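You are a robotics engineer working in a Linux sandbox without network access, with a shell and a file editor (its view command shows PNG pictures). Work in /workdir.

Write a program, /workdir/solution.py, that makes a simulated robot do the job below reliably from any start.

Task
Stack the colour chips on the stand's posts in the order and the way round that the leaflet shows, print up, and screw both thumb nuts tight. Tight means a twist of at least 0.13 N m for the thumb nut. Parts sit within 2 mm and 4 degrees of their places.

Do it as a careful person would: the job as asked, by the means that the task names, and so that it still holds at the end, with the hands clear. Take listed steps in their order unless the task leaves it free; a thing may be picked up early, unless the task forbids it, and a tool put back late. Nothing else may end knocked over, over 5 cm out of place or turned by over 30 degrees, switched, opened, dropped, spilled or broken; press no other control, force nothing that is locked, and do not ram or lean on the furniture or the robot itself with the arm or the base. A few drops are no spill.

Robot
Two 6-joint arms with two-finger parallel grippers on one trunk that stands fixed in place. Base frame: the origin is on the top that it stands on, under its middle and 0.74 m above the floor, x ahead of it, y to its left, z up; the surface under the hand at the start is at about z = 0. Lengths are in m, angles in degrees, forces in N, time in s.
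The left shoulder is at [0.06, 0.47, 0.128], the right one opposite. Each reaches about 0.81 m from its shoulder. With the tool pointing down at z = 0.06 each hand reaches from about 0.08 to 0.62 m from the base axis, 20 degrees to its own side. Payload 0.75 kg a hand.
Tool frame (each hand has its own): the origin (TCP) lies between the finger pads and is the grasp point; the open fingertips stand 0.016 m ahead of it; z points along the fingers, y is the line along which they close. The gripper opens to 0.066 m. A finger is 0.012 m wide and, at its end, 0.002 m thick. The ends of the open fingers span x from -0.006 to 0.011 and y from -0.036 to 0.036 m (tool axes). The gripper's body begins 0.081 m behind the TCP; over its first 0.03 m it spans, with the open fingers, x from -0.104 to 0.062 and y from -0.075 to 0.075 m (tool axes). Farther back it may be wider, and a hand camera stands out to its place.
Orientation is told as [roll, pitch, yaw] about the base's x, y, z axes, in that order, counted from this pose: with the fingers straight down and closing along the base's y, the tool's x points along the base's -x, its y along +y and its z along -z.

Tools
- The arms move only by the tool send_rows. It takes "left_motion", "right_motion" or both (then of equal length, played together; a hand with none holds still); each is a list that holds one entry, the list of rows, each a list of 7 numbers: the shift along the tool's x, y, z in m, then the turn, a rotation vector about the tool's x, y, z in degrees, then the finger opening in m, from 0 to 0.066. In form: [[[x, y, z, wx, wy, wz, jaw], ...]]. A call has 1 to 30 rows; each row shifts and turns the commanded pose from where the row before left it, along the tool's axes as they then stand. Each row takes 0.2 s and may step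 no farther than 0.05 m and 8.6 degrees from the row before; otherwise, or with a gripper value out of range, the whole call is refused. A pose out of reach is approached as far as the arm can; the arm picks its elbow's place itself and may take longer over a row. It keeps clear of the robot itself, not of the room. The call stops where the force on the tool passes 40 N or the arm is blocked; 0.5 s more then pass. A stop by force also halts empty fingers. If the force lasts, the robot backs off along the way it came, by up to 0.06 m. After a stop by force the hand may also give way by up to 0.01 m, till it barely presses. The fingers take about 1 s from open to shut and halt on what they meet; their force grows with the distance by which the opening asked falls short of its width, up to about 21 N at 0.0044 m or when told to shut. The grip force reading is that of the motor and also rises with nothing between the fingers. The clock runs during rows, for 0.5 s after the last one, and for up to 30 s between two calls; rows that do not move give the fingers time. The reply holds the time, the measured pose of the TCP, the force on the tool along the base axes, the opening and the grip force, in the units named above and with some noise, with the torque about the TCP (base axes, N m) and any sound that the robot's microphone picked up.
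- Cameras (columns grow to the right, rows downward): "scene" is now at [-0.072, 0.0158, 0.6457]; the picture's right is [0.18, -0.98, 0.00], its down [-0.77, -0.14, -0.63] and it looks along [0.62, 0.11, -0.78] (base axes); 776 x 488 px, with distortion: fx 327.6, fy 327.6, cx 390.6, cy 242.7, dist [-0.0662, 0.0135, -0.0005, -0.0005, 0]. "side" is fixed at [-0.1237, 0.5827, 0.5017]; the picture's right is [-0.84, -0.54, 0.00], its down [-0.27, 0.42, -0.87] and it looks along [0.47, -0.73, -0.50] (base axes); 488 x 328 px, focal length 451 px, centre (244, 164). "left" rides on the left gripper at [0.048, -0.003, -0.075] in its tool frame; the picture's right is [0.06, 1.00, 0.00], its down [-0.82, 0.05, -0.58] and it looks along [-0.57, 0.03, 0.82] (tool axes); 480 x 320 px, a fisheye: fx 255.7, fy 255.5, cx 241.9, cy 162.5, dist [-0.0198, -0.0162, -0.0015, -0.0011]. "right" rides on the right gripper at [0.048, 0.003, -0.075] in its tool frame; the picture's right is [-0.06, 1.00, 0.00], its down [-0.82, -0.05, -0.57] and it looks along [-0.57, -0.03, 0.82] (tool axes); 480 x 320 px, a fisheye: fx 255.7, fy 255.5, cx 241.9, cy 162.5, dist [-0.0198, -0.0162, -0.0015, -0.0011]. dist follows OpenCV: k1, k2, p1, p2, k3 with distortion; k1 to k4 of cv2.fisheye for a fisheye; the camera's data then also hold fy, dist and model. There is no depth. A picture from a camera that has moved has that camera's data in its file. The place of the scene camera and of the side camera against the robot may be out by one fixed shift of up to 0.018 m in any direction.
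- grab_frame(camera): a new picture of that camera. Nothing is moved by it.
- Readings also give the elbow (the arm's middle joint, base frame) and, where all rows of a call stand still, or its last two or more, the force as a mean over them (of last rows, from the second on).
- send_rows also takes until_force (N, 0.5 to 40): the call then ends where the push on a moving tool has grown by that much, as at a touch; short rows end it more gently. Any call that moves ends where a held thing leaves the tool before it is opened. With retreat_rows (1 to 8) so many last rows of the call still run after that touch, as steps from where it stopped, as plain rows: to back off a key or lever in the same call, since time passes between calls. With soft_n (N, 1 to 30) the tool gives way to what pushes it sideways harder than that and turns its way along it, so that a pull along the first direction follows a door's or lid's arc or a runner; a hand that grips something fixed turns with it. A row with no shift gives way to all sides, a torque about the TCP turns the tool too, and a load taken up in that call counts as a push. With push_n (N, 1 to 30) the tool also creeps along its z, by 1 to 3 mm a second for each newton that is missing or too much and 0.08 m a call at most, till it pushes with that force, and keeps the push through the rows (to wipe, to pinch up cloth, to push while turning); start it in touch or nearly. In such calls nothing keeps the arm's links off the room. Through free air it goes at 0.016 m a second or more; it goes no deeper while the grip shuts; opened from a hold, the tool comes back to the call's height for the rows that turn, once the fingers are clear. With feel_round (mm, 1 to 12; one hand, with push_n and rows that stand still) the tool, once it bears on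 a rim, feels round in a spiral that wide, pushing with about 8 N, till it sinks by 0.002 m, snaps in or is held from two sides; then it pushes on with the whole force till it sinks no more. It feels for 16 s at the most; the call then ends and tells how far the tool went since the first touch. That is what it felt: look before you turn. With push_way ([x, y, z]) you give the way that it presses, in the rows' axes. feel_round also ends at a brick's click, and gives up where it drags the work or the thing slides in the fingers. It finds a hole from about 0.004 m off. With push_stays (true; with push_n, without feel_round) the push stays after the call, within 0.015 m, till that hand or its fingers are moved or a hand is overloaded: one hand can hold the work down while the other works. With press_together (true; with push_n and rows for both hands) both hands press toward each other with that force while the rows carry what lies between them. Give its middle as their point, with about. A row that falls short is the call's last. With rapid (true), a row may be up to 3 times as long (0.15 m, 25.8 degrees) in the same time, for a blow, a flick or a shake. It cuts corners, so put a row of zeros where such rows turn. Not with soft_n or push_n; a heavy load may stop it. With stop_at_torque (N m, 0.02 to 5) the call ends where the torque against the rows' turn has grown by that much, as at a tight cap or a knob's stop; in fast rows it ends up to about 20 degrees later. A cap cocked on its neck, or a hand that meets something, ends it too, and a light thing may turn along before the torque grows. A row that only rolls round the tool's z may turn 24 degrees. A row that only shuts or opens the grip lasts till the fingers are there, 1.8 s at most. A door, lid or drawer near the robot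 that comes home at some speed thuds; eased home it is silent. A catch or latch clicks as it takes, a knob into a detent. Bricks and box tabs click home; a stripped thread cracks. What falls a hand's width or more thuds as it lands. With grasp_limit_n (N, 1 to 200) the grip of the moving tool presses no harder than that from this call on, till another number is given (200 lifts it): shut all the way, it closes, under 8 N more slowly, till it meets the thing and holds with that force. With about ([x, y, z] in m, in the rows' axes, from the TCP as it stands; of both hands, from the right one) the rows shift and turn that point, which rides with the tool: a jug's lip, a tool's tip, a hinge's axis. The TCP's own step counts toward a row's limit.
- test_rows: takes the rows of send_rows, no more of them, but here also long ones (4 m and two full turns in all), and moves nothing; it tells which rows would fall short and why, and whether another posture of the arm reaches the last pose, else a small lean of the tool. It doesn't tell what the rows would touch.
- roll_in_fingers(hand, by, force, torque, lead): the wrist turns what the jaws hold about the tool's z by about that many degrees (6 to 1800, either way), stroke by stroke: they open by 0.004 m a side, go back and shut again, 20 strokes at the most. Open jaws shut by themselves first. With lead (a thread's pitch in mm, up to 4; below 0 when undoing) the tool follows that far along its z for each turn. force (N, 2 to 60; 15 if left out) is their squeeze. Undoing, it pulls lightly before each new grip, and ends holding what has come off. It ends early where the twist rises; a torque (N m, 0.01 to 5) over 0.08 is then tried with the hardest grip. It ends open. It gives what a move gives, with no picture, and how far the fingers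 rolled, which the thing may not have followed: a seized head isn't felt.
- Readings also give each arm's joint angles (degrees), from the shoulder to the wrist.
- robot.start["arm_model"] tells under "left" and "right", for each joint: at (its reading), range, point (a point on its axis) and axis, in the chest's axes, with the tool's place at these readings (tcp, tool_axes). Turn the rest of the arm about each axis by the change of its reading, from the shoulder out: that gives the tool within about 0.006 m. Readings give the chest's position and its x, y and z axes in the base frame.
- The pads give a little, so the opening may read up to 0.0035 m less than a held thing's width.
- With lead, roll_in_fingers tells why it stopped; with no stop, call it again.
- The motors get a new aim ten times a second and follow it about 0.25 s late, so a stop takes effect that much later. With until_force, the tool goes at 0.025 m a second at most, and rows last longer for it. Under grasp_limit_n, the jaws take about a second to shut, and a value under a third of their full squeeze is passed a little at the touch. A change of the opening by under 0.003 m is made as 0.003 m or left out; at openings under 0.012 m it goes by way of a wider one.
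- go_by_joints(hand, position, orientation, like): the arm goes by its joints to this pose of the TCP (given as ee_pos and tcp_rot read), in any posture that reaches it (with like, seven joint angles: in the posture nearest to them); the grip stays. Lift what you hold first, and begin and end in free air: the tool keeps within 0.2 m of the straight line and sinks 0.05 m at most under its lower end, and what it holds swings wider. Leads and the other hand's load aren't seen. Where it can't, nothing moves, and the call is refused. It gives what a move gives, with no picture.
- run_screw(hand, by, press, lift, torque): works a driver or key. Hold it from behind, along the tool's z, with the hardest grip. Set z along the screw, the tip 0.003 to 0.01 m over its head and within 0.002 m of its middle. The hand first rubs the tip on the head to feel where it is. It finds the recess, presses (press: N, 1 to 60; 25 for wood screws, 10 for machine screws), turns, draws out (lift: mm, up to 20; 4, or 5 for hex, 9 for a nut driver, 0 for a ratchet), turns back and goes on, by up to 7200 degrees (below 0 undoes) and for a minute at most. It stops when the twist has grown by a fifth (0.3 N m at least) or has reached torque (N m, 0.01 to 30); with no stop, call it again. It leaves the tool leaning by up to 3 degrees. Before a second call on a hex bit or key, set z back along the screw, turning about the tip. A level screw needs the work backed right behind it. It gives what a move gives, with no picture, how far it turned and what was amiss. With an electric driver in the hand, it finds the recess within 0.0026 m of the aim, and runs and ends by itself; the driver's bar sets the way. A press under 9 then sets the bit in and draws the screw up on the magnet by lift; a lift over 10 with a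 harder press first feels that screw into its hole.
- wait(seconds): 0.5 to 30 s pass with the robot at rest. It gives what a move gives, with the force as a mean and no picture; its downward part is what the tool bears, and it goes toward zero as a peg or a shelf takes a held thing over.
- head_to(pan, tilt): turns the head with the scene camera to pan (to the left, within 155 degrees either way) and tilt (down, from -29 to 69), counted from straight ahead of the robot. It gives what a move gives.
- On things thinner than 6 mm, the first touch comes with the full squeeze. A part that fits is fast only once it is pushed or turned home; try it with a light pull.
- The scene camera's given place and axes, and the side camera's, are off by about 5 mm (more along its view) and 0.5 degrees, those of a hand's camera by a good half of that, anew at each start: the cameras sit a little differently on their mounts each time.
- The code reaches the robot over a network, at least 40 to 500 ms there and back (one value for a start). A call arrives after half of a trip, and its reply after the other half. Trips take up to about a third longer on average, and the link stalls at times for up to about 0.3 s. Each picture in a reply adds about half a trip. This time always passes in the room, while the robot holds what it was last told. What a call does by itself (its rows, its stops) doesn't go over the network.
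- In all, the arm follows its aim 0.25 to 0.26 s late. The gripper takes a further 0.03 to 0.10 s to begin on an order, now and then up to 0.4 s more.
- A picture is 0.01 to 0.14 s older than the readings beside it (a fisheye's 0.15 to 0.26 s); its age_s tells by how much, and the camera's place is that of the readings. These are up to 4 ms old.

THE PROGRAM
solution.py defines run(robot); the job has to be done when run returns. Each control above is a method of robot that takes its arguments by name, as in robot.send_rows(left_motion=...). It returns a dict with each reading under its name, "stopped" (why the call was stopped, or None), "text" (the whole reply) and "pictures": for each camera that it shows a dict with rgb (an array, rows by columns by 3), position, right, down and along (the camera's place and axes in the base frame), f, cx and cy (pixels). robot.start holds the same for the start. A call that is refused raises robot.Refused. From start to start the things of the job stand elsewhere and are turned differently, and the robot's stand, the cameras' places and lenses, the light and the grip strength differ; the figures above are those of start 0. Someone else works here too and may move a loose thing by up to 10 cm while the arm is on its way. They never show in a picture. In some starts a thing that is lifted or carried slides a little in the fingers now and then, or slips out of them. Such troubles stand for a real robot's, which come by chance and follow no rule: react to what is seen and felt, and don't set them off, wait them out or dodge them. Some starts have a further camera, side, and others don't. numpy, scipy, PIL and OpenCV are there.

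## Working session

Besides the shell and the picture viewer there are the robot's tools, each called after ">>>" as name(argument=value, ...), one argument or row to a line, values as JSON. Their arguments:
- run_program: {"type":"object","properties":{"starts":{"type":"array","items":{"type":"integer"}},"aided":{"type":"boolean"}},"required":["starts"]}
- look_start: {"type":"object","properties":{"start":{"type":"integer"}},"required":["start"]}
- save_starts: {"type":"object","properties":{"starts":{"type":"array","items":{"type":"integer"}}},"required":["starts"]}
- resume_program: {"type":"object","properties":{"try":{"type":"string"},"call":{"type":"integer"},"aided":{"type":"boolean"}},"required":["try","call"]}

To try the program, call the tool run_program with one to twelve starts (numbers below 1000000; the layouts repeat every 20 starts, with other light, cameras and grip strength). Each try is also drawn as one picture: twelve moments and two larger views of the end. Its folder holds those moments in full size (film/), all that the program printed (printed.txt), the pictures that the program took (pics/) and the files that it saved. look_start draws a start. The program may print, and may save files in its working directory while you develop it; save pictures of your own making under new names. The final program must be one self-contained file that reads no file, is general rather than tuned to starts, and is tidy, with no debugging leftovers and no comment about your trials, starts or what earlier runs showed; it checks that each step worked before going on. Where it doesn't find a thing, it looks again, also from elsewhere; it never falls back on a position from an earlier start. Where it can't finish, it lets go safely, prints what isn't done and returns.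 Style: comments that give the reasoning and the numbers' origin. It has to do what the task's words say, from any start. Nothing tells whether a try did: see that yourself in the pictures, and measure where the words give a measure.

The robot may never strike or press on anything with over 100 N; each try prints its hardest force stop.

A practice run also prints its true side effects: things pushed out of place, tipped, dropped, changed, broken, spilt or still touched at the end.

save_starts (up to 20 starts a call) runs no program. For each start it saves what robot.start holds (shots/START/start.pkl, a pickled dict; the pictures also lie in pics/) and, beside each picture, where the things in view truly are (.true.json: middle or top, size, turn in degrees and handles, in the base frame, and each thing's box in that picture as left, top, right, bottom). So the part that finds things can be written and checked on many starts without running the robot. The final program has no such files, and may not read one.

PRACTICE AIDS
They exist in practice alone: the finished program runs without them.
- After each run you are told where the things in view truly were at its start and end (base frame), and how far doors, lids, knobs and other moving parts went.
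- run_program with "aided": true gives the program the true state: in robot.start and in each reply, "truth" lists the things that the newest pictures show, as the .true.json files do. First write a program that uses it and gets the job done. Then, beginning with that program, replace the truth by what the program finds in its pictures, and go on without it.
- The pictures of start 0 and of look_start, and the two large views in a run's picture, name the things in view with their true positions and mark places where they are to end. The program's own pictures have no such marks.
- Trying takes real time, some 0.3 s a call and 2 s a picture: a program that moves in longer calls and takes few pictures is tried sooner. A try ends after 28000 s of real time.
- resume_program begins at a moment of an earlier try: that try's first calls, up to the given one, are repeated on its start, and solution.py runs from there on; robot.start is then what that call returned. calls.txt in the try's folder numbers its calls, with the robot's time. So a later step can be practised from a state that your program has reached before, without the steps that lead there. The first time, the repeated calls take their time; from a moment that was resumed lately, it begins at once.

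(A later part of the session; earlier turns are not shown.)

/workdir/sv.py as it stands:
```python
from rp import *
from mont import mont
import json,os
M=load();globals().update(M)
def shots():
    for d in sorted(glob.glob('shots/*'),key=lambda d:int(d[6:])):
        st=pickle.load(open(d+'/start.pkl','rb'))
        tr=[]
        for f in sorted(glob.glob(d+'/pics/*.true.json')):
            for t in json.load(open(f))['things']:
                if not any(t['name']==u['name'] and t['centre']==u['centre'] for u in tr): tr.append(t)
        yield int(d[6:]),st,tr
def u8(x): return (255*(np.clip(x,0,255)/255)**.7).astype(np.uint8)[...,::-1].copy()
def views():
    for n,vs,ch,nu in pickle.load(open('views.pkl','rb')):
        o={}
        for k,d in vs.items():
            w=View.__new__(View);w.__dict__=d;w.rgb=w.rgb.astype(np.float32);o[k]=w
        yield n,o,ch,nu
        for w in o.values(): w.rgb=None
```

```bash
cd /workdir; sed -n 1,330p src/5_job.py
```

```text
# ---------------------------------------------------------------- grips

CHIP_JAW, NUT_JAW = 0.058, 0.040          # 7 to 8 mm of room a side
# Sections through a finger (z, x from, x to, thickness), and boxes round the camera, the
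# gripper's body and the wrist (z, x from, x to, half width), in tool axes and mm.
FINGER_SECTIONS = [(16, -1, 7, 3), (8, -4, 10, 5), (-5, -8, 12, 9), (-25, -15, 16, 16), (-45, -21, 26, 32)]
BODY_SECTIONS = [(-62, 30, 70, 20), (-81, -104, 62, 75), (-140, -60, 60, 75), (-230, -40, 40, 40)]


def tops_under(thing, X, margin=0.0):
    """How high the thing reaches over the table at each of the points X, or 0 where it isn't."""
    T = flat(*thing.T[:3, 3]) if thing.shape is NUT else thing.T
    local, tops = carry(inv(T), X), np.zeros(len(X))
    for low, high in thing.shape.boxes:
        over = np.all((local > low - margin)[:, :2] & (local < high + margin)[:, :2], axis=1)
        tops = np.maximum(tops, over * (X[:, 2] + high[2] - local[:, 2]))
    return tops


def lift_needed(tool, width, jaw, things):
    """How much higher than tool the hand must stay to shut from jaw to width clear of the things."""
    points = [(x, side * y, z) for z, x0, x1, thick in FINGER_SECTIONS for x in np.linspace(x0, x1, 3)
              for y in np.arange(width / 2 / MM + 2, jaw / 2 / MM + thick + 1, 3) for side in (1, -1)]
    points += [(x, y, z) for z, x0, x1, half in BODY_SECTIONS for x in np.linspace(x0, x1, 9)
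               for y in np.linspace(-half, half, 9)]
    X = carry(tool, np.array(points) * MM)
    return max((tops_under(thing, X, 2 * MM) - X[:, 2]).max() for thing in things)


# How far from its middle a chip is taken (mm), which way round, and with what lean, which brings the
# wrist nearer. For threading, the camera must look into both holes from near by and from above.
THREADING_GRIPS = list(itertools.product((0, -15, 12), (0, 180), (0, 12)))
ALL_GRIPS = THREADING_GRIPS + list(itertools.product((0, -15, -30), (0, 180), (20, 0)))


def lifted(T, grip, lift):
    """The grip on a thing at T, made so much higher."""
    return inv(T) @ raised(T @ grip, max(lift, 0))


def chip_grips(T, things, kinds):
    """Tool poses, in the chip's axes, that take it by its long edges, the best first. The tips go 4 mm
    under it, which puts it in the middle of the 10 mm pads. Off its rails, where there is no such room,
    they are to bear on the ground and slide along it, which the soft wrist allows for 3 mm of slope."""
    for x, yaw, lean in kinds:
        grip = (pose((x * MM, 0, -7 * MM), (0, -lean * DEG, 0)) @ flat(0, 0, 0, yaw * DEG)
                @ FINGERS_DOWN @ pose((-PAD_X, 0, -TIP_Z)))
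        lift = lift_needed(T @ grip, CHIP_WIDTH, CHIP_JAW, things)
        if lift < 2 * MM:
            yield lifted(T, grip, lift)
        elif kinds is ALL_GRIPS and lift < 9 * MM and lift_needed(T @ grip, CHIP_WIDTH, CHIP_WIDTH, things) < 6 * MM:
            yield lifted(T, grip, lift - 4 * MM)


def nut_grip(lean=0.0, x=PAD_X):
    """The tool's pose in the nut's axes, with the tips just past the head and the head's middle
    x from the wrist's axis. Over 3 mm off the pads' middle, the round head is squeezed out."""
    return pose((0, 0, 2 * MM), (0, -lean, 0)) @ FINGERS_DOWN @ pose((-x, 0, 6.5 * MM - TIP_Z))


# ---------------------------------------------------------------- the job

HEAD_POSES = [(-10, 54), (-30, 62), (15, 60), (-10, 40), (-10, 69)]       # pan, tilt
WORK_AREA = (-0.11, 0), (0.29, 0.45)      # middle and half size: the board and the table, short of the leaflet
CHIP_ENTRY = flat(SEAT_X, 0, POST_TOP + CHIP_THICK)       # a chip on the posts' tips, in the stand's axes
PARKED = {"left": flat(0.25, 0.38, 0.25) @ FINGERS_DOWN, "right": flat(0.25, -0.42, 0.25) @ FINGERS_DOWN}


class Job:
    """All poses are in the board's frame: its middle, at the table's height."""

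    def __init__(self, robot):
        self.robot = robot
        self.arms = [Arm(robot, "right"), Arm(robot, "left")]
        self.board = Thing("board", BOARD, np.eye(4))
        self.stand = Thing("stand", stand_shape(), None)
        self.pole = Thing("head's pole", POLE, None)
        self.leaflet = Thing("leaflet", LEAFLET, None)
        self.chips = {name: Thing(name, CHIP, None) for name in CHIP_COLOURS}     # T is None while lost
        self.stand_match = 0.0         # how well its foot showed when it was last checked
        self.order = None
        self.stacked = []
        self.nuts = []                 # those that lie about
        self.seated = {}               # post's number: the nut on it
        self.turned = {}               # post's number: how far its nut has been turned
        self.tight = set()

    def others(self, *but):
        """The things whose places are known and that no hand holds."""
        things = [self.board, self.stand, self.pole, self.leaflet, *self.chips.values(), *self.nuts,
                  *self.seated.values()]
        but = [*but, *self.stacked, *(arm.held for arm in self.arms)]
        return [thing for thing in things if thing.T is not None and thing not in but]

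    # -- finding things

    def scene_views(self):
        for pan, tilt in HEAD_POSES:
            for arm in self.arms:
                self.park(arm)
            self.robot.head_to(pan=pan, tilt=tilt)
            view = View(self.robot.grab_frame(camera="scene")["pictures"]["scene"])
            board = find_board(view)
            if board is not None:
                # The camera's own error is up to 15 mm; beyond that, the board has been moved.
                if self.pole.T is None or np.abs(gap(board, inv(self.pole.T))[:2]).max() > 15 * MM:
                    self.pole.T = inv(board)
                    for arm in self.arms:
                        arm.rebase(inv(board))
                yield view

    def survey(self):
        """Find whatever is missing with the scene camera, turning the head until all is found."""
        def missing():
            return [thing.name for thing in (self.leaflet, self.stand, *self.chips.values()) if thing.T is None]

        untouched = self.order is None           # then the chips still lie on their rails
        for view in self.scene_views() if missing() else ():
            if self.order is None:
                self.order, self.leaflet.T = read_leaflet(view)
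            found = self.stand.T is None and find_stand(view, len(self.stacked))
            if found:
                self.stand.T, self.stand.doubt, self.stand_match = found.T, NUDGED, 0.0
            for chip in self.chips.values() if self.stand.T is not None else ():
                found = chip.T is None and find_chip(view, chip.name, *WORK_AREA, [RAIL_TOP + CHIP_THICK])
                if found:
                    chip.T, chip.doubt = found.T, NUDGED
                    if not untouched:
                        self.study_chip(chip)
            if not missing():
                break
        if missing():
            raise Trouble("can't find: " + ", ".join(missing()))

    def calibrate(self, arm):
        """Learn an arm's errors from high over its half of the board, where they do no harm."""
        matches = 0
        for x, y, z, yaw in ((-0.07, 0.18, 0.18, 0), (-0.05, 0.22, 0.14, -50), (-0.05, 0.15, 0.14, 40)):
            tool = flat(x, y * arm.side, z, yaw * arm.side * DEG) @ FINGERS_DOWN
            arm.go(tool, jaw=WIDE_OPEN if arm.held is None else None)
            if arm.mount_match < 0.78 and arm.held is None:          # wrong fits reach 0.7
                arm.find_mount()
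            view = arm.picture()
            if arm.locate(view, self.others()):
                matches += 1
                arm.white = white_of(view) if arm.white is None else arm.white
        arm.calibrated = matches >= 2 and arm.mount_match > 0.5
        if not arm.calibrated:
            self.lose(self.board)

    def look(self, arm):
        """One picture tells how the held thing sits, where the hand is and where the things are."""
        view = arm.picture()
        if arm.held is not None:
            (fit_held_chip if arm.held.shape is CHIP else follow_nut)(view, arm.held)
        arm.locate(view, self.others())
        return view

    def see(self, arm, thing):
        """Look, and make sure that the thing is still where it was: anyone may have moved it."""
        if thing.doubt is not None:
            thing.doubt = NUDGED if thing is self.stand else thing.doubt + NUDGED
        view = self.look(arm)
        if thing.shape is NUT:
            there = follow_nut(view, thing)
        elif thing.shape is CHIP:
            there = is_there(view, thing)
            thing.blank = not shows_print(view, thing)
        else:
            there = thing.match > 0.4 or thing.seen < 30        # a held chip can hide the whole stand
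        if not there:
            self.lose(thing)

    def lose(self, thing):
        (self.stand if thing is self.board else thing).T = None      # a search for the stand finds the board too
        raise Trouble("the %s is no longer where it was" % thing.name)

    def check_stand(self, arm, tool):
        """On the way to tool, stop beside the stand, with the hand turned so that neither the fingers
        nor what they hold hide the far side and the far end of its foot."""
        tool = flat(0, 0, 0, -arm.side * np.sign(tool[0, 0]) * 30 * DEG) @ tool
        tool[:2, 3] = self.stand.T[:2, 3] + (0, arm.side * 0.07)
        self.travel(arm, tool)
        self.see(arm, self.stand)
        if self.stand.match < 0.8 * self.stand_match:           # shifted lengthwise, it still shows its sides
            self.lose(self.stand)
        self.stand_match = self.stand.match
        for number, nut in self.seated.items():
            nut.T = self.stand.T @ flat(*POSTS[number, :2], self.nut_height(number))

    # -- moving about

    def park(self, arm):
        goal = arm.base @ PARKED[arm.hand]
        if np.linalg.norm(gap(arm.tool, goal)[:3]) > 0.04:
            arm.rise()
            arm.go(goal, step=0.04)

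    def travel(self, arm, goal, jaw=None):
        """To the place over goal, with the other arm out of the way."""
        for other in self.arms:
            if other is not arm:
                self.park(other)
        arm.rise()
        if not arm.calibrated:
            self.calibrate(arm)
        arm.go(at_height(goal, max(goal[2, 3], TRAVEL_Z)), jaw=jaw)

    def home_in(self, arm, target, place, height, within):
        """Poise over a place (in the target's axes) for the held thing, or else for the tool, until
        the pictures show that the way down ends near enough. Returns the tool's goal."""
        def goal():
            return target.T @ place @ (np.eye(4) if arm.held is None else inv(arm.held.T))

        for attempt in range(8):
            arm.poise(goal(), height)
            self.see(arm, target)
            held = arm.held
            points = TIPS if held is None else carry(held.T, HOLES if held.shape is CHIP else NUT_FOOT)
            if arm.miss(goal(), points) < within * (1 + 0.15 * attempt):
                return goal()
        raise Trouble("the %s hand doesn't settle over the %s" % (arm.hand, target.name))

    def take(self, arm, thing, grip):
        chip = thing.shape is CHIP
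        self.travel(arm, thing.T @ grip, CHIP_JAW if chip else NUT_JAW)
        self.see(arm, thing)
        within = 2.5 * MM if chip else 1.2 * MM
        for _ in range(3):                       # another joint may slip on the way down
            goal = self.home_in(arm, thing, grip, 0.022, within)
            if thing.blank:
                raise Trouble("the %s chip lies print down" % thing.name)
            free = arm.lower(goal[2, 3])
            if arm.miss(goal, TIPS) < 2 * within:
                break
        if not free:                             # keep the tips on the ground as they shut
            arm.play([arm.aim] * 2, 0)
        arm.grip(0)
        # The pads give, so the opening reads up to 3.5 mm less than the width.
        if not -4.5 * MM < arm.opening - (CHIP_WIDTH if chip else NUT_WIDTH) < 1.5 * MM:
            arm.grip(CHIP_JAW if chip else NUT_JAW)
            self.lose(thing)
        # The fingers centre and square what they shut on.
        thing.T = nudged(inv(grip), gap(inv(grip), inv(arm.tool) @ thing.T) * (1, 0, 1, 0, 1, 0))
        arm.held = thing
        if not chip:
            self.look(arm)
        arm.rise()

    def let_go(self, arm):
        thing, arm.held = arm.held, None
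        thing.T = arm.tool @ thing.T
        arm.grip(CHIP_JAW if thing.shape is CHIP else NUT_JAW)
        arm.rise()

    def set_down(self, arm, place):
        thing = arm.held
        self.travel(arm, place @ inv(thing.T))
        self.look(arm)
        goal = self.home_in(arm, self.board, place, 0.015, 3 * MM)
        arm.lower(goal[2, 3])
        self.let_go(arm)
        thing.T = flat(*thing.T[:2, 3], place[2, 3], yaw_of(thing.T))
        thing.doubt = spread(2, 2, 0, 0, 0, 2) if thing.shape is CHIP else None

    # -- chips

    def plan_carry(self, chip, start, goal, kinds=ALL_GRIPS, ignored=()):
        """An arm and a grip that take the chip from start to goal, or None."""
        for grip in chip_grips(start, self.others(chip, *ignored), kinds):
            for arm in self.arms:
                if arm.reaches(goal @ grip) and arm.reaches(start @ grip):
                    return arm, grip
        return None

    def look_over(self, T):
        """Bring the camera of whichever arm gets there over a place. Returns that arm."""
        for back, lean in ((0, 0), (0.03, 20 * DEG), (0.08, 30 * DEG)):
            tool = pose((T[0, 3] - back, T[1, 3], TRAVEL_Z), (0, -lean, 0)) @ FINGERS_DOWN
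            for arm in self.arms:
                if self.has_room(arm, tool):
                    self.travel(arm, tool, WIDE_OPEN)
                    return arm
        raise Trouble("no hand gets near enough to look")

    def study_chip(self, chip):
        """A close look, which tells the height and tilt of a chip that is off its rails."""
        T = chip.T
        if np.linalg.norm(gap(T, self.stand.T)[:2]) < 0.06 and self.is_stacked(self.look_over(self.stand.T), chip):
            return
        chip.T = None
        view = self.look(self.look_over(T))
        found = find_chip(view, chip.name, T[:2, 3], (0.14, 0.14), (0.005, 0.02, 0.035, 0.055, 0.075))
        if found and is_there(view, found):
            chip.T, chip.doubt = found.T, spread(1, 1, 1, 1, 1, 1)

    def is_stacked(self, arm, chip):
        """Look whether the chip lies on top of the stack, and if so count it in."""
        seat = flat(SEAT_X, 0, PEDESTAL_TOP + (len(self.stacked) + 1) * CHIP_THICK)
        chip.T, chip.doubt, self.stand.doubt = self.stand.T @ seat, spread(2, 2, 1, 1, 1, 2), NUDGED
        view = self.look(arm)
        # A hole that had missed its post would be a post's width off, or as high as its tip.
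        off = np.abs(carry(chip.T, HOLES) - carry(self.stand.T @ seat, HOLES))
        fits = is_there(view, chip) and np.all(off < (3.5 * MM, 3.5 * MM, 5 * MM))
        chip.T, chip.doubt = self.stand.T @ seat, NUDGED
        # The black chip has no edges against the stand's foot, but it hides the light pedestal.
        if fits or (chip.name == "black" and colour_share(view, chip) > 0.5):
            self.stand.shape = stand_shape(len(self.stacked) + 1)
            self.stacked.append(chip)
        else:
            chip.T = None
        return chip in self.stacked

    def fetch_chip(self, chip, goal):
        """Get the chip into a hand that can take it to goal. Returns that arm."""
        plan = self.plan_carry(chip, chip.T, goal)
        if not plan:
            raise Trouble("no hand can take the %s chip" % chip.name)
        arm, grip = plan
        self.take(arm, chip, grip)
        return arm

    def lying_at(self, place, *but):
        """The things that leave no room at a place for a chip and the fingers round it."""
        room = carry(flat(*place[:3, 3]), np.mgrid[-52:53:8, -36:37:8, :1].reshape(3, -1).T * MM)
        return [thing for thing in self.others(self.board, *but) if tops_under(thing, room).max() > 0]

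    def pass_on(self, chip, goal):
```

```bash
cd /workdir; sed -n 331,640p src/5_job.py; cat dev/drop.py
```

```text
        """Lay the chip on the rails where it can be taken for threading, making room there if need be."""
        def stop_for(thing, taken=None):
            for place in sorted(RACK_PLACES, key=lambda place: (len(self.lying_at(place, thing)), abs(place[1, 3]))):
                if (place is not taken and self.plan_carry(thing, place, goal, THREADING_GRIPS, self.lying_at(place))
                        and self.plan_carry(thing, thing.T, place)):
                    return place
            return None

        place = stop_for(chip)
        if place is not None:
            for other in self.lying_at(place, chip):
                spare = stop_for(other, place) if other.shape is CHIP else None
                if spare is None or self.lying_at(spare, other):
                    raise Trouble("no room to pass the %s chip on" % chip.name)
                self.set_down(self.fetch_chip(other, spare), spare)
            self.set_down(self.fetch_chip(chip, place), place)

    def thread(self, arm, chip):
        """Lower the held chip 5 mm past the posts' tips. Tells whether both went through its holes."""
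        self.check_stand(arm, self.stand.T @ CHIP_ENTRY @ inv(chip.T))
        if chip.match < 0.5:
            raise Trouble("can't make out how the %s chip sits in the fingers" % chip.name)
        self.travel(arm, self.stand.T @ CHIP_ENTRY @ inv(chip.T))
        goal = self.home_in(arm, self.stand, CHIP_ENTRY, 0.01, 1.0 * MM)
        arm.lower(goal[2, 3] - 5 * MM)
        self.see(arm, self.stand)
        holes = carry(inv(self.stand.T) @ arm.tool @ chip.T, HOLES - (0, 0, CHIP_THICK)) - POSTS
        return holes[:, 2].max() < -2 * MM and np.abs(holes[:, :2]).max() < 2 * MM

    def stack(self, chip):
        if chip in self.stacked:
            return
        goal = self.stand.T @ CHIP_ENTRY
        if not self.plan_carry(chip, chip.T, goal, THREADING_GRIPS):
            self.pass_on(chip, goal)
        arm = self.fetch_chip(chip, goal)
        if not (self.thread(arm, chip) or self.thread(arm, chip)):
            raise Trouble("the %s chip didn't go over the posts" % chip.name)
        # Down the posts, till the fingertips are 3 mm over the stack.
        top = PEDESTAL_TOP + len(self.stacked) * CHIP_THICK
        way = carry(arm.tool, TIPS)[0, 2] - top - 3 * MM
        if way > 3 * MM:
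            arm.go(raised(arm.tool, -way), step=4 * MM)
        self.let_go(arm)
        if not self.is_stacked(arm, chip):
            raise Trouble("the %s chip doesn't lie on the stack" % chip.name)

    # -- nuts

    def has_room(self, arm, tool, nut=None):
        return lift_needed(tool, NUT_WIDTH, NUT_JAW, self.others(nut)) < 0 and arm.reaches(tool)

    def ground_at(self, T):
        """The height of whatever lies under a place."""
        return max(tops_under(thing, T[None, :3, 3])[0].round(4) for thing in (self.board, self.stand))

    def find_nut(self, arm):
        """A loose nut: a brass patch in the scene camera that a close look bears out."""
        for view in self.scene_views():
            for nut in self.seated.values():
                view.hide(carry(nut.T, NUT_HULL[::4]), 6)
            self.nuts = [Thing("nut", NUT, T) for T in find_nuts(view, *WORK_AREA)
                         if view.shows(view.project(T[:3, 3]))]
            # The stack's yellow and orange edges can pass for brass, so the stand comes last.
            for nut in sorted(self.nuts, key=lambda nut: -np.linalg.norm(gap(self.stand.T, nut.T)[:2])):
                if self.study_nut(arm, nut):
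                    return nut
                nut.T = None
        raise Trouble("can't find a thumb nut")

    def study_nut(self, arm, nut):
        """The nut's pose, from its silhouettes as seen from three sides. Tells whether they fit a nut."""
        x, y = nut.T[:2, 3]
        silhouettes = []
        for yaw, aside in ((50, -0.11), (-50, 0.11), (0, 0), (100, -0.11), (-100, 0.11), (0, -0.11), (0, 0.11)):
            tool = flat(x, y, TRAVEL_Z, yaw * DEG) @ flat(-0.005, aside, 0) @ FINGERS_DOWN
            if len(silhouettes) < 3 and self.has_room(arm, tool, nut):
                self.travel(arm, tool, WIDE_OPEN)
                silhouette = nut_silhouette(self.look(arm), flat(*nut.T[:3, 3]))
                silhouettes += [silhouette] if silhouette else []
        if len(silhouettes) < 2:
            return False
        misfit, nut.T = nut_pose(silhouettes, self.ground_at)
        return misfit < 6

    def fetch_nut(self, arm):
        nut = self.find_nut(arm)
        for _ in range(3):
            if tilt_of(nut.T) > 0.1:
                nut.T, grip, place = self.plan_stand_up(arm, nut)
                self.take(arm, nut, grip)
                self.set_down(arm, place)
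                if not self.study_nut(arm, nut):
                    raise Trouble("the nut has rolled away")
        for yaw in sorted(range(-150, 181, 30), key=abs) if tilt_of(nut.T) < 0.1 else ():
            nut.T = flat(*nut.T[:3, 3], yaw * DEG)
            if self.has_room(arm, nut.T @ nut_grip(), nut):
                return self.take(arm, nut, nut_grip())
        raise Trouble("can't get the fingers round the nut")

    def spare_place(self, arm, nut, grips, tilt=0.0):
        """A pose between the emptied rails where there is room for each of the grips on the nut, or None."""
        for x, y in ((-0.072, -0.15), (-0.072, -0.22), (0.056, -0.22), (-0.072, 0.15)):
            for yaw in sorted(range(-150, 181, 30), key=abs):
                place = resting(flat(x, y, 0, yaw * DEG) @ pose(turn=(0, -tilt, 0)), BOARD_TOP + MM)
                if not self.lying_at(place, nut) and all(self.has_room(arm, place @ grip, nut) for grip in grips):
                    return place
        return None

    def plan_stand_up(self, arm, nut):
        """A tipped nut is taken with the hand leaning its way and set down with the hand leaning the other.
        The gripper's body clears the table up to about 40 degrees either way, so a nut on its head has to
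        go by way of its side. Let go within 20 degrees of upright or 15 of its side, it settles there.
        Returns the nut's pose, the grip and the place."""
        tilt, axis = tilt_of(nut.T), nut.T[:3, 2]
        yaws = np.arange(12) * TURN / 12 if tilt > 170 * DEG else [np.arctan2(-axis[1], -axis[0])]
        for end in (*np.radians([0, 10, 20, 100, 105]), tilt):       # the last only gets it into the open
            leans = [lean for lean in np.arange(0, 46, 5) * DEG if -DEG < tilt - end - lean < 46 * DEG]
            leans.sort(key=lambda lean: abs(tilt - end - 2 * lean))
            for lean, yaw, sign in itertools.product(leans, yaws, (1, -1)):
                T = flat(*nut.T[:3, 3], yaw + np.pi * (sign < 0)) @ pose(turn=(0, -sign * tilt, 0))
                grip = nut_grip(sign * (lean - tilt))
                lift = lift_needed(T @ grip, NUT_WIDTH, NUT_JAW, self.others(nut)) + MM
                grip = lifted(T, grip, lift)
                if lift < 5.5 * MM and arm.reaches(T @ grip):
                    next_grips = [nut_grip(sign * (35 * DEG - end))] * bool(TURN / 8 < end < TURN / 3)
                    place = self.spare_place(arm, nut, [grip] + next_grips, sign * end)
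                    if place is not None:
                        return T, grip, place
        raise Trouble("can't get the fingers round the tipped nut")

    def seat_nut(self, arm, number):
        """Set the held nut on a post. Its bore lets it sink 3 mm before the thread begins."""
        nut, gripped = arm.held, arm.held.T
        entry = flat(*POSTS[number]) @ pose(-NUT_FOOT[0])
        self.check_stand(arm, self.stand.T @ entry @ inv(nut.T))
        self.travel(arm, self.stand.T @ entry @ inv(nut.T))
        goal = self.home_in(arm, self.stand, entry, 0.012, 0.8 * MM)
        # One camera can't tell a slide down the pads from a slide across them.
        if np.linalg.norm(gap(gripped, nut.T)[:3]) > 1 * MM:
            raise Trouble("the nut has slid in the fingers")
        arm.lower(goal[2, 3] - 5 * MM, press=0.45 * DEG)
        self.see(arm, self.stand)
        if carry(arm.tool @ nut.T, NUT_FOOT[0])[2] > POST_TOP - 1.5 * MM:
            raise Trouble("the nut didn't go over the post")
        self.nuts.remove(nut)
        self.seated[number], self.turned[number] = nut, 0
        nut.T, arm.held = arm.tool @ nut.T, None

    def nut_height(self, number):
        """The middle of a nut on its post: 78 mm where the thread begins, 1 mm less for each turn."""
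        return (78.1 - np.clip(self.turned[number] / TURN, 0, 6)) * MM

    def regrip_nut(self, arm, number, back, x, within):
        """Open, turn the wrist back, and make sure that the nut stands x from the wrist's axis:
        farther off, it would act as a crank and drag the loose stand about."""
        nut = self.seated[number]
        arm.grip(NUT_JAW)
        arm.roll(max(-back, -ROLL_END - arm.q[5]), NUT_JAW)
        nut.T = flat(*nut.T[:2, 3], self.nut_height(number), yaw_of(arm.tool @ FINGERS_DOWN))
        self.stand.doubt = NUDGED
        self.see(arm, nut)
        self.stand.T = flat(*gap(self.stand.T @ flat(*POSTS[number]), nut.T)[:2], 0) @ self.stand.T
        grip = raised(nut_grip(0, x), max(0.075 - nut.T[2, 3], 0))       # the tips stay 5 mm over the stack
        for _ in range(3):
            off = gap(arm.tool, nut.T @ grip)
            if np.linalg.norm(off[:2]) > within or not -6 * MM < off[2] < 3 * MM:
                self.home_in(arm, nut, grip, 0.012, 1.0 * MM)
            arm.lower((nut.T @ grip)[2, 3], within=2 * MM)
            if gap(arm.tool, nut.T @ grip)[2] < 3.5 * MM:      # any deeper, the pads' heels tilt and bind the nut
                break

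    def turn_nut(self, arm, number, angle, **options):
        """One turn of the wrist with the nut in the fingers. Returns the wrist's torque."""
        start = arm.q[5]
        try:
            torque = arm.roll(angle, 0, **options)
        finally:
            self.turned[number] += arm.q[5] - start
        if arm.opening < 0.018:
            raise Trouble("the fingers have lost the nut")
        return torque

    def run_down(self, arm, number):
        """Spin the nut down its free thread in quick strokes. After one of 270 degrees, the
        fingers shut across the way in which the nut was off the axis, and so centre it."""
        while True:
            angle = min(FREE_THREAD - self.turned[number], ROLL_END - arm.q[5])
            self.turn_nut(arm, number, angle, stop_at_torque=0.12)
            if self.turned[number] > FREE_THREAD - 30 * DEG:
                return
            self.regrip_nut(arm, number, 270 * DEG, 0, 2.5 * MM)

    def tighten(self, arm, number, angle):
        """Turn on by up to angle in small steps, with the nut in the pads' middle. Tells whether it is tight.

        The wrist's own friction takes 0.06 N m. Over the nut's last 25 degrees the torque climbs to
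        0.2 N m, in jerks of 0.04, and on the seat it shoots up. So 0.29 N m is only met on the seat, and
        leaves the nut well over the 0.13 N m asked for. If the stand or the pads give way before that,
        the nut has been past those 25 degrees all the same."""
        self.regrip_nut(arm, number, arm.q[5], PAD_X, 1.0 * MM)
        arm.grip(0)
        torque = strained = 0
        while arm.q[5] < angle:
            step = (8 if torque < 0.1 else 3 if torque < 0.16 else 1.5) * DEG
            torque = self.turn_nut(arm, number, step)
            strained += step * (torque > 0.2)
            if torque > 0.29 or strained > 20 * DEG:
                return True
        return False

    def fasten(self, number):
        goal = self.stand.T @ flat(*POSTS[number]) @ nut_grip()
        arm = next((arm for arm in self.arms if arm.reaches(goal)), self.arms[0])
        if number in self.seated:                # after trouble, look whether it is still on the post
            self.check_stand(arm, goal)
            self.travel(arm, self.seated[number].T @ nut_grip(), NUT_JAW)
            if not follow_nut(self.look(arm), self.seated[number]):
                del self.seated[number]
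        if number in self.seated:                # and feel whether it is down already
            tight = self.tighten(arm, number, 70 * DEG)
        else:
            self.fetch_nut(arm)
            self.seat_nut(arm, number)
            tight = False
        if not tight and self.turned[number] < FREE_THREAD:
            self.run_down(arm, number)
        while not tight and self.turned[number] < FREE_THREAD + 3 * TURN:
            tight = self.tighten(arm, number, ROLL_END)
        arm.grip(NUT_JAW)
        arm.rise()
        if not tight or self.turned[number] < FREE_THREAD - TURN:
            raise Trouble("the nut binds before it is down" if tight else "the nut doesn't come tight")
        self.tight.add(number)

    # -- the whole

    def put_away(self, arm):
        """Set down whatever the hand holds, on a free place, to be found and gripped afresh."""
        thing = arm.held
        if thing is None:
            return
        if thing.shape is NUT:
            place = self.spare_place(arm, thing, [inv(thing.T)])
        else:
            place = next((place for place in sorted(RACK_PLACES, key=lambda place: abs(place[1, 3]))
                          if not self.lying_at(place) and arm.reaches(place @ inv(thing.T))), None)
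        if place is None:
            raise Trouble("no room to set the %s down" % thing.name)
        self.set_down(arm, place)
        thing.T = None

    def persist(self, step, *arguments):
        """Try a step till it has worked. Each try begins with empty hands and with all things found."""
        for tries_left in reversed(range(8)):
            try:
                self.take_stock()
                for arm in self.arms:
                    self.survey()
                    self.put_away(arm)
                self.survey()
                return step(*arguments)
            except Trouble as trouble:
                if not tries_left:
                    raise
                print("Trying again:", trouble)
                if tries_left % 3 == 2:          # after three failures, distrust what the arms have learnt
                    self.pole.T = self.stand.T = None

    def take_stock(self):
        """Bring both hands into free air, and find out whether they still hold what they held."""
        for arm in self.arms:
            if arm.jaw == 0:
                arm.grip(0)                      # emptied fingers take a second to shut
                if arm.held is not None and arm.opening < 0.018:
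                    arm.held.T, arm.held = None, None
                if arm.held is None:
                    arm.grip(min(max(arm.opening + 0.016, NUT_JAW), WIDE_OPEN))
            arm.rise()
            arm.restart()

    def do(self):
        self.persist(self.survey)
        for name in self.order:
            self.persist(self.stack, self.chips[name])
        for number in range(len(POSTS)):
            self.persist(self.fasten, number)

    def leave(self):
        """End with empty hands that are clear of the work, as far as each move allows."""
        for step, *arguments in [(self.take_stock,), *((s, arm) for s in (self.put_away, self.park) for arm in self.arms)]:
            try:
                step(*arguments)
            except Trouble as trouble:
                print("While leaving:", trouble)

    def undone(self):
        chips = ["the %s chip is not stacked" % name for name, chip in self.chips.items() if chip not in self.stacked]
        return chips + ["nut %d is not tight" % (number + 1) for number in range(len(POSTS)) if number not in self.tight]


def run(robot):
    job = Job(robot)
    try:
        job.do()
    except Trouble as trouble:
        print("Giving up:", trouble)
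    job.leave()
    print("Not done: " + "; ".join(job.undone()) if job.undone() else "All chips are stacked and both nuts are tight.")

# practice only: the fingers open for a moment in mid-carry
_rng = None; _drop = dict(n=None, budget={})
_send = Arm.send
def _dsend(arm, rows, **o):
    h = arm.held
    if h is not None and _drop['budget'].get(h.name, 0) > 0:
        if _drop['n'] is None: _drop['n'] = int(_rng.integers(*_RANGE))
        if len(rows) > _drop['n']:
            if _drop['n']: _send(arm, rows[:_drop['n']])
            _p('DROP', h.name, _f(arm.tool @ h.T))
            _send(arm, [(0, 0, 0, 0, 0, 0, arm.opening + 0.005)])
            _drop['n'] = None; _drop['budget'][h.name] -= 1
            arm.jaw = 0
            raise Trouble('simulated slip')
        _drop['n'] -= len(rows)
    _send(arm, rows, **o)
Arm.send = _dsend
_RANGE = (3, 24); _CHIPS = 4; _NUTS = 2
def _do(job):
    global _rng
    _rng = np.random.default_rng(int(job.robot.start['pictures']['scene']['rgb'].sum()))
    job.persist(job.survey)
    def seat():
        arm = job.arms[0]
        job.fetch_nut(arm); job.seat_nut(arm, 0); job.turn_nut(arm, 0, 90 * DEG)
    try:
        for name in job.order[:_CHIPS]:
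            _drop['budget'][name] = 1
            job.persist(job.stack, job.chips[name])
    except Trouble as t:
        print('Giving up on chips', t)
        for c in list(job.chips):
            if job.chips[c].T is None: del job.chips[c]
    _drop['budget'] = dict(nut=_NUTS)
    if _NUTS: job.persist(seat)
Job.do = _do
```

```bash
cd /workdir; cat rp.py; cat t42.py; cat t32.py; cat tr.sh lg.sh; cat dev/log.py
```

```text
"""Offline replay of a logged try."""
import pickle,cv2,numpy as np,sys,glob
def pix(p):
    if isinstance(p['rgb'],str):
        a=cv2.imread(p['rgb'])[...,::-1].copy();assert int(a.sum())==p['total'],p['rgb'];return a
    return cv2.imdecode(p['rgb'],1)
def logof(n):
    d=folder(n);D=pickle.load(open(d+'/log.pkl','rb'))
    files=sorted(glob.glob(d+'/pics/*.png'),key=lambda f:int(f.split('/')[-1].split('_')[0]))
    want=[(c,p) for r in [D['start']]+[c[2] for c in D['calls']] if isinstance(r,dict) for c,p in r['pictures'].items() if p['rgb'] is None]
    for cam in ('left','right','scene','side'):
        for (c,p),f in zip([w for w in want if w[0]==cam][::-1],[f for f in files if f.endswith(cam+'.png')][::-1]): p['rgb']=f
    return D
def fat(r):
    if isinstance(r,dict):
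        r=dict(r);r['pictures']={c:dict(p,rgb=pix(p)) for c,p in r['pictures'].items()}
    return r
class End(BaseException): pass
def folder(n):
    a,_,b=str(n).partition(':');return sorted(glob.glob('/workdir/runs/%03d_*%s'%(int(a),'start'+b if b else '')))[0]
class Replay:
    class Refused(Exception): pass
    def __init__(s,n,until=None):
        s.D=logof(n);s.start=fat(s.D['start']);s.calls=[];s.until=until or len(s.D['calls'])
    def __getattr__(s,name):
        def call(**kw):
            if len(s.calls)>=s.until: raise End
            n,k,r=s.D['calls'][len(s.calls)];s.calls.append(0)
            if n!=name: print('DIVERGED at',len(s.calls),n,name);raise End
            if isinstance(r,str): raise s.Refused(r)
            return fat(r)
        return call
def overlay(M,view,things,blockers=(),scale=2):
    im=cv2.resize((255*(view.rgb[...,::-1]/255)**.7).astype(np.uint8),None,fx=scale,fy=scale,interpolation=cv2.INTER_CUBIC)
    draw(M,im,view,things,blockers,scale);return im
def draw(M,im,view,things,blockers=(),scale=2):
    X,uv,n,o,ow=M['visible_rims'](view,things,blockers)
    if not len(X): return
    d,g=view.nearest_edge(uv,n,1.5,None,ow)
    for u,ok in zip(uv,(abs(d)<.7)&(g>9)): cv2.circle(im,tuple(((u+.5)*scale).astype(int)),1,(0,255,0) if ok else (0,0,255),-1)
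def load(n=None):
    src=open(folder(n)+'/solution.py').read() if n else ''.join(open(f).read() for f in sorted(glob.glob('/workdir/src/[0-9]*.py')))
    M={};exec(compile(src,'sol','exec'),M);return M
np.set_printoptions(precision=2,suppress=True,linewidth=200)
from show import *
import time
def job_at(run,c):
    D=logof(run);j=Job(Replay(run));c=min(k for k in D['extra'] if k>=c)
    for n,T,m in D['extra'][c]['things']:
        if n in j.chips: j.chips[n].T=T
        elif n=='nut': j.nuts.append(Thing(n,NUT,T))
        else: [t for t in (j.board,j.stand,j.pole,j.leaflet) if t.name==n][0].T=T
    for a in j.arms: a.rebase(j.pole.T)
    return j
f=lambda T:np.r_[T[:3,3]/MM,Rotation.from_matrix(T[:3,:3]).as_rotvec(degrees=True)].round(1)
if __name__=='__main__':
  for run,c,n,k in (('18:0',120,'brown',1),('18:7',160,'orange',3),('18:8',118,'brown',1)):
    j=job_at(run,c);j.stand.shape=stand_shape(k);ch=j.chips[n];print(run,f(ch.T))
    out=[]
    for x,yaw,lean in ALL_GRIPS:
        g=pose((x * MM, 0, -7 * MM), (0, -lean * DEG, 0)) @ flat(0, 0, 0, yaw * DEG)@ FINGERS_DOWN @ pose((-PAD_X, 0, -TIP_Z))
        out.append(tuple(round(lift_needed(ch.T@g,CHIP_WIDTH,w,j.others(ch))/MM,1).item() for w in (CHIP_JAW,CHIP_WIDTH)))
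    print(sorted(out)[:5],j.plan_carry(ch,ch.T,RACK_PLACES[2]) is not None)
  for run,c in (('18:2',226),('18:7',242),('18:12',221)):
    j=job_at(run,c);nut=j.nuts[0];j.nuts=[nut]
    for ch in j.chips.values(): ch.T=None
    j.stand.shape=stand_shape(11);x,y=nut.T[:2,3]
    for tilt,yaw in [(180,0)]+[(t,a) for t in (90,35) for a in range(0,360,90)]:
        nut.T=resting(flat(x,y,0,yaw*DEG)@pose(turn=(0,-tilt*DEG,0)),j.ground_at(nut.T));o=[];t=time.time()
        try:
          for i in range(4):
            if tilt_of(nut.T)<.5: break
            T,g,p=j.plan_stand_up(j.arms[0],nut);o.append((round(180-tilt_of(T@g)/DEG),round(180-tilt_of(p@g)/DEG),round(tilt_of(p)/DEG)))
            a=p[:3,2];nut.T=p if not 1.3<tilt_of(p)<2 else resting(flat(*p[:3,3],np.arctan2(-a[1],-a[0]))@pose(turn=(0,-90*DEG,0)),BOARD_TOP)
        except Trouble: o.append('FAIL')
        print(run,round(x,2),round(y,2),tilt,yaw,o,'%.0fs'%(time.time()-t))
from sv import *
import time
R=Replay('15:238',1)
ch=next(views())[2]
for bx in (.345,.295):
  for by in (-.055,-.105,-.155):
    job=Job(R);B=inv(flat(bx,by,0));job.pole.T=B;out=[];t=time.time()
    for a in job.arms: a.rebase(B)
    job.stand.T=flat(-.013,0,0)
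    for c,T in ch.items(): job.chips[c.replace('cover','white')].T=T
    def take(arm,th,grip): arm.held=th;out.append('%s:%s%d/%d%s'%(th.name[:3],arm.hand[0].upper(),round(carry(grip,TIPS)[0,0]/MM),round(tilt_of(grip@FINGERS_DOWN)/DEG),'f'*int(grip[0,0]>0)))
    def sd(arm,place): arm.held.T=place;arm.held=None;out.append('>(%d,%d)'%tuple(place[:2,3]/MM))
    job.take=take;job.set_down=sd
    for n in 'black brown red orange yellow green teal blue purple pink white'.split():
        c=job.chips[n];goal=job.stand.T@CHIP_ENTRY
        if not job.plan_carry(c,c.T,goal,THREADING_GRIPS): job.pass_on(c,goal)
        job.fetch_chip(c,goal).held=None;job.stacked.append(c)
    print(bx,by,' '.join(o for o in out),'%.1f'%(time.time()-t))
#!/bin/bash
for d in runs/$(printf %03d $1)_*; do echo "== ${d##*start}"; awk '$1~/^[0-9]+$/{c=$1} /Trying|Giving|While|Not done|Traceback|Error|DROP/{print "  ",c,substr($0,1,120)}' $d/printed.txt; done
#!/bin/bash
# lg.sh RUN:START from to [grep]  compact trace between call numbers
d=$(ls -d runs/$(printf %03d ${1%%:*})_start${1##*:})
grep -v '^$' $d/printed.txt | awk -v a=$2 -v b=$3 '{if($1~/^[0-9]+$/)c=$1; if(c>=a&&c<=b)print}' | grep -E "${4:-.}" | sed 's/ res \[.*//; s/  */ /g; s/\[ /[/g; s/ \]/]/g; s/ True//; s/ d \[[^]]*\]//' | cut -c1-170

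import pickle, time, traceback, copy
class Logged:
    def __init__(s, robot):
        s._r = robot; s.start = robot.start; s.Refused = robot.Refused; s.calls = []; s.t = 0
    def __getattr__(s, name):
        def call(**kw):
            try: r = getattr(s._r, name)(**kw)
            except s.Refused as e:
                s.calls.append((name, kw, 'REFUSED ' + str(e))); raise
            s.calls.append((name, kw, r)); s.t = r.get('time_s', s.t)
            for k in r:
                if 'sound' in k or 'heard' in k: _p('SOUND', r[k])
            return r
        return call
    def save(s, extra=None):
        def slim(r):
            if not isinstance(r, dict): return r
            r = dict(r); r['pictures'] = {c: dict(p, rgb=None, total=int(np.asarray(p['rgb']).sum())) for c, p in r.get('pictures', {}).items()}
            return r
        pickle.dump(dict(start=slim(s.start), calls=[(n, k, slim(r)) for n, k, r in s.calls], extra=extra), open('log.pkl', 'wb'))
_R = None; _looks = {}
def _p(*a): print('%4d %5.0f' % (len(_R.calls), _R.t), *a)
def _f(T): return None if T is None else np.r_[T[:3,3]/MM, Rotation.from_matrix(T[:3,:3]).as_rotvec(degrees=True)].round(1)
def _wrap(cls, name, after=None, before=None):
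    f = getattr(cls, name, None)
    if f is None: return
    def g(*a, **k):
        c = before(*a, **k) if before else None
        r = f(*a, **k)
        if after: after(r, c, *a, **k)
        return r
    setattr(cls, name, g)
def _locate(r, T0, arm, view, things):
    st = [t for t in things if t.name == 'stand']; h = arm.held
    _looks[len(_R.calls)] = dict(T=view.T, mount=arm.mount, white=view.white, opening=arm.opening, things=[(t.name, t.T, t.match) for t in things], held=h and (h.name, h.T))
    _p('    look', arm.hand[0], r, '%.2f' % overall_match(things), 'd', (gap(T0, arm.tool)[:3] / MM).round(1), 'tool', _f(arm.tool @ FINGERS_DOWN),
       *(('stand', _f(st[0].T)[[0, 1, 5]], '%.2f' % st[0].match) if st and st[0].seen else ()),
       *(('held', _f(FINGERS_DOWN @ h.T), '%.2f' % h.match) if h else ()),
       *((round(h.seen_at[0], 1), _f(FINGERS_DOWN @ h.seen_at[1])[:3]) if hasattr(h, 'seen_at') else ()))
_wrap(Arm, 'locate', _locate, lambda arm, *a: arm.tool)
_wrap(Arm, 'miss', lambda r, c, arm, *a: _p('    miss %.1f' % (r / MM), 'res', (arm.aim - arm.q - arm.sag) / DEG, 'sag', arm.sag / DEG))
_wrap(Arm, 'lower', lambda r, c, arm, z, *a, **k: _p('    lower', r, '%.1f' % ((arm.tool[2, 3] - z) / MM), 'F', arm.reply[arm.hand + '_ft_force']))
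_wrap(Arm, 'grip', lambda r, c, arm, j: _p('    grip', j, arm.opening, 'tool', _f(arm.tool @ FINGERS_DOWN)))
_wrap(Arm, 'roll', lambda r, c, arm, a, j, *x, **k: _p('    roll %.0f' % (a / DEG), j, arm.opening, 'T %.3f' % r, 'Mz', arm.reply[arm.hand + '_moment'][2], 'q %.1f' % (arm.q[5] / DEG), _f(arm.tool @ FINGERS_DOWN)[:3]))
_wrap(Job, 'tighten', lambda r, c, job, arm, n, a: _p('  tight', r, 'turned %.0f' % ((job.turned[n] - 6 * TURN) / DEG)))
_wrap(Arm, 'restart', lambda r, c, arm: c and _p('  RESTART', (arm.aim - arm.q) / DEG, arm.reply['text'][-150:]), lambda arm: arm.was_stopped)
_wrap(Arm, 'find_mount', lambda r, c, arm: _p('  mount', arm.mount_match, gap(arm.told_mounts[0], arm.mount)[:3] / MM))
_wrap(Job, 'study_nut', lambda r, c, job, arm, nut: _p('  nut', _f(nut.T), [(round(m, 1), _f(T)[2], round(tilt_of(T) / DEG)) for m, T in sorted(getattr(nut_pose, 'fits', []), key=lambda f: f[0])[:4]]))
for _n in 'calibrate stack check_stand pass_on take set_down let_go fasten find_nut stand_up seat_nut screw tighten study_chip scene_views'.split() + globals().get('_MORE', []):
    _wrap(Job, _n, before=lambda job, *a, _n=_n, **k: _p(_n.upper(), *[getattr(x, 'name', getattr(x, 'hand', None)) or (_f(x) if np.ndim(x) == 2 else x) for x in a]))
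_run = run
def run(robot):
    global _R
    np.set_printoptions(precision=2, suppress=True, linewidth=200, legacy='1.25' if np.__version__ >= '2' else False)
    _R = Logged(robot); t = time.process_time()
    try: _run(_R)
    except Exception: traceback.print_exc(file=__import__('sys').stdout)
    if type(robot).__name__ != 'Replay': _R.save(_looks)
    _p('END cpu %.0f' % (time.process_time() - t)); print('\n' * 3000)
```

```bash
cd /workdir; ./lg.sh 18:0 90 135 | cut -c1-220
```

```text
 90 197 look r 0.94 tool [-9.6 0.5 96.2 1. -13.8 -0.3] stand [-13.1 -0.2 -0.1] 1.00 held [-0.6 -0.4 -6.1 -0.9 15. 0.5] 0.71
 90 197 miss 0.8
 91 200 lower -0.7 F [-6.0, -9.3, -0.5]
 92 200 look r 0.96 tool [-10.5 -0.6 77.3 -0.9 -12.7 -0.] stand [-12.8 -0.3 -0.1] 0.99 held [-0.2 -0.1 -7.7 -0.3 13.7 0.] 0.82
 93 204 LET_GO right
 94 206 grip 0.058 0.058 tool [-9.2 0.2 48.8 -0.8 -12.8 -0.1]
 96 208 look r 0.91 tool [-10.3 -0.1 112.7 -0.9 -12.5 -0.2] stand [-13.2 -0.4 -0.1] 1.00
 96 208 STACK brown
 96 208 TAKE right brown [2.4 0. 9. 0. 180. 0.]
 98 210 look r 0.97 tool [-61.4 -111.3 114.8 0.6 -0.4 -0.1] stand [-13.2 -0.4 -0.1] 1.00
 100 216 look r 0.95 tool [-59.4 -107.5 51.9 3. -2.1 0.] stand [-13.2 -0.4 -0.1] 1.00
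 100 216 miss 0.9
 101 220 lower 0.3 F [-0.5, -1.1, 2.7]
 101 220 miss 1.2
 102 221 grip 0 0.041 tool [-61.6 -110.7 28.5 0.4 -0.3 0.1]
 103 224 CHECK_STAND right [-5.7 -0.4 86.5 0.1 179.7 -0.]
 104 225 DROP brown [-40.6 -92. 104.8 -0.2 -0.1 -14.9]
Trying again: simulated slip
 106 228 grip 0 0.0 tool [-36.8 -92.4 114.4 -0.2 -0.3 -15.2]
 107 230 grip 0.04 0.04 tool [-36.7 -91.8 114.3 0.1 -0.4 -15.3]
 107 230 SCENE_VIEWS
 110 233 STUDY_CHIP brown
 112 238 look r 0.97 tool [-43.9 -90.8 115.2 0.3 -0.4 0.2] stand [-13.2 -0.4 -0.1] 1.00
 112 238 STACK brown
 112 238 PASS_ON brown [-9.2 -0.4 77.2 -0. 0. -0.1]
Trying again: no hand can take the brown chip
 112 238 STACK brown
 112 238 PASS_ON brown [-9.2 -0.4 77.2 -0. 0. -0.1]
Trying again: no hand can take the brown chip
 112 238 SCENE_VIEWS
 115 245 STACK brown
 115 245 PASS_ON brown [-8.7 0.3 77.1 0. 0. 0.2]
Trying again: no hand can take the brown chip
 115 245 STACK brown
 115 245 PASS_ON brown [-8.7 0.3 77.1 0. 0. 0.2]
Trying again: no hand can take the brown chip
 115 245 STACK brown
 115 245 PASS_ON brown [-8.7 0.3 77.1 0. 0. 0.2]
Trying again: no hand can take the brown chip
 115 245 SCENE_VIEWS
 117 252 STACK brown
 117 252 PASS_ON brown [-8.7 0.4 77.1 0. 0. 0.2]
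Trying again: no hand can take the brown chip
 117 252 STACK brown
 117 252 PASS_ON brown [-8.7 0.4 77.1 0. 0. 0.2]
Giving up on chips no hand can take the brown chip
 117 252 FIND_NUT right
 117 252 SCENE_VIEWS
 119 257 CALIBRATE right
 121 261 look r 0.96 tool [-73.7 -171.6 180.6 1.1 -0.5 2.7] stand [-12.7 0.4 0.2] 1.00
 123 264 look r 0.94 tool [-49.5 -220.8 138.4 0.1 -0.5 50.2] stand [-12.7 0.4 0.2] 1.00
 125 269 look r 0.95 tool [-49.4 -151. 138.3 -0. 0.3 -39.9] stand [-12.7 0.4 0.2] 1.00
 127 274 look r 0.93 tool [101.8 -305.7 110.1 0.4 0.4 50.3]
 129 279 look r 0.98 tool [101.8 -155.2 112.5 -0. 0.5 -49.9]
 131 282 look r 0.93 tool [18. -229.8 114.8 0.4 -0.5 0.] stand [-12.7 0.4 0.2] 1.00
 133 286 look r 0.90 tool [129.4 -216.1 112.1 0.7 0.3 99.8] stand [-12.7 0.4 0.2] 1.00
 135 293 look r 0.94 tool [132.1 -244.3 110.5 -0.1 0.8 -100.]
```

```bash
cd /workdir; cat show.py; python3 show.py 18:0 2 112; grep -c . runs/018_start0/printed.txt; for s in 0 2 7 8 9 12; do echo == $s; grep -A1 STUDY_CHIP runs/018_start$s/printed.txt | grep -v '^--' | cut -c1-60; done
```

```text
"""show.py RUN[:START] scale call...  -> v/s.png with overlays (prefix r = raw)"""
from sv import *
def shape_of(n): return {'board':BOARD,'stand':stand_shape(1),'nut':NUT,'leaflet':LEAFLET}.get(n,POLE if 'pole' in n else CHIP)
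def view_at(D,c):
    n,k,r=D['calls'][c-1];v=View(fat(r)['pictures'][k['camera']]);L=D['extra'].get(c);th=[];held=None
    if L:
        v.T=L['mount'];v.white=L['white']
        for side in (1,-1): v.hide((FINGER_OUTLINE+(0,L['opening']/2,0))*(1,side,1))
        v.T=L['T'];v.mount=L['mount'];th=[Thing(n,shape_of(n),T) for n,T,m in L['things']]
        for t,(n,T,m) in zip(th,L['things']): t.match=m
        if L['held']: held=Thing(L['held'][0],shape_of(L['held'][0]),v.T@inv(L['mount'])@L['held'][1])
    return v,th,held
if __name__=='__main__':
    D=logof(sys.argv[1]);sc=float(sys.argv[2]);ims=[]
    for c in sys.argv[3:]:
        if ':' in c: D=logof(c);continue
        raw=c[0]=='r';v,th,held=view_at(D,int(c.lstrip('r')))
        im=cv2.resize(u8(v.rgb),None,fx=sc,fy=sc,interpolation=cv2.INTER_CUBIC)
        if th and not raw:
            th+=[held] if held else [];draw(M,im,v,th,(),sc)
            for t in th:
                if t.shape is NUT: cv2.polylines(im,[cv2.convexHull(((v.project(carry(t.T,NUT_HULL))+.5)*sc).astype(np.int32))],True,(255,0,255),1)
        ims.append(im)
    mont(ims,'v/s.png',max(1,min(len(ims),int(1950/ims[0].shape[1]))),1,[c for c in sys.argv[3:] if ':' not in c])
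224
== 0
  48   102 STUDY_CHIP black
  50   107     look l True 0.90 d [-0.1 -0.   0.4] tool [ 60
 110   233 STUDY_CHIP brown
 112   238     look r True 0.97 d [ 0.2 -0.   0.1] tool [-43
== 2
  47    99 STUDY_CHIP black
  49   103     look l True 0.81 d [ 0.4 -0.3  0. ] tool [ 11
  98   202 STUDY_CHIP brown
 100   206     look r True 0.91 d [ 0.  -0.1  0.3] tool [ -6
 131   264 STUDY_CHIP red
 133   268     look r True 0.91 d [-0.4  0.2 -0.1] tool [  6
 169   337 STUDY_CHIP orange
 171   341     look r True 0.87 d [-0.2 -0.   0.4] tool [  6
== 7
  27    57 STUDY_CHIP black
  27    57 CALIBRATE right
  77   158 STUDY_CHIP brown
  79   162     look r True 0.97 d [-0.  -0.3  0.4] tool [-23
 115   236 STUDY_CHIP red
 117   240     look r True 0.90 d [-0.2  0.   0.4] tool [  5
 151   305 STUDY_CHIP orange
 153   310     look r True 0.98 d [ 0.1 -0.1  0. ] tool [ -6
== 8
  47    95 STUDY_CHIP black
  49    99     look l True 0.88 d [0.4 0.  0.3] tool [ 10.3 
 106   213 STUDY_CHIP brown
 108   217     look r True 0.87 d [-0.2 -0.   0.1] tool [-12
== 9
  50   113 STUDY_CHIP black
  52   119     look r True 0.94 d [-0.7 -0.2  0.2] tool [-66
  84   183 STUDY_CHIP brown
  86   188     look r True 0.94 d [-0.1 -0.4  0. ] tool [ -6
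 117   251 STUDY_CHIP red
 119   255     look r True 0.92 d [-0.3  0.3  0.3] tool [  6
 151   319 STUDY_CHIP orange
 153   323     look r True 0.85 d [0.1 0.  0.6] tool [  62.7
== 12
  25    54 STUDY_CHIP black
  27    58     look r True 0.88 d [0.5 0.6 0.1] tool [ 62.7 
  62   122 STUDY_CHIP brown
  64   126     look r True 0.85 d [ 0.4 -0.1  0.1] tool [-11
 100   190 STUDY_CHIP red
 102   193     look r True 0.86 d [-0.  -0.2  0. ] tool [  6
 134   252 STUDY_CHIP orange
 136   257     look r True 0.90 d [0.1 0.2 0.2] tool [-64.  
```

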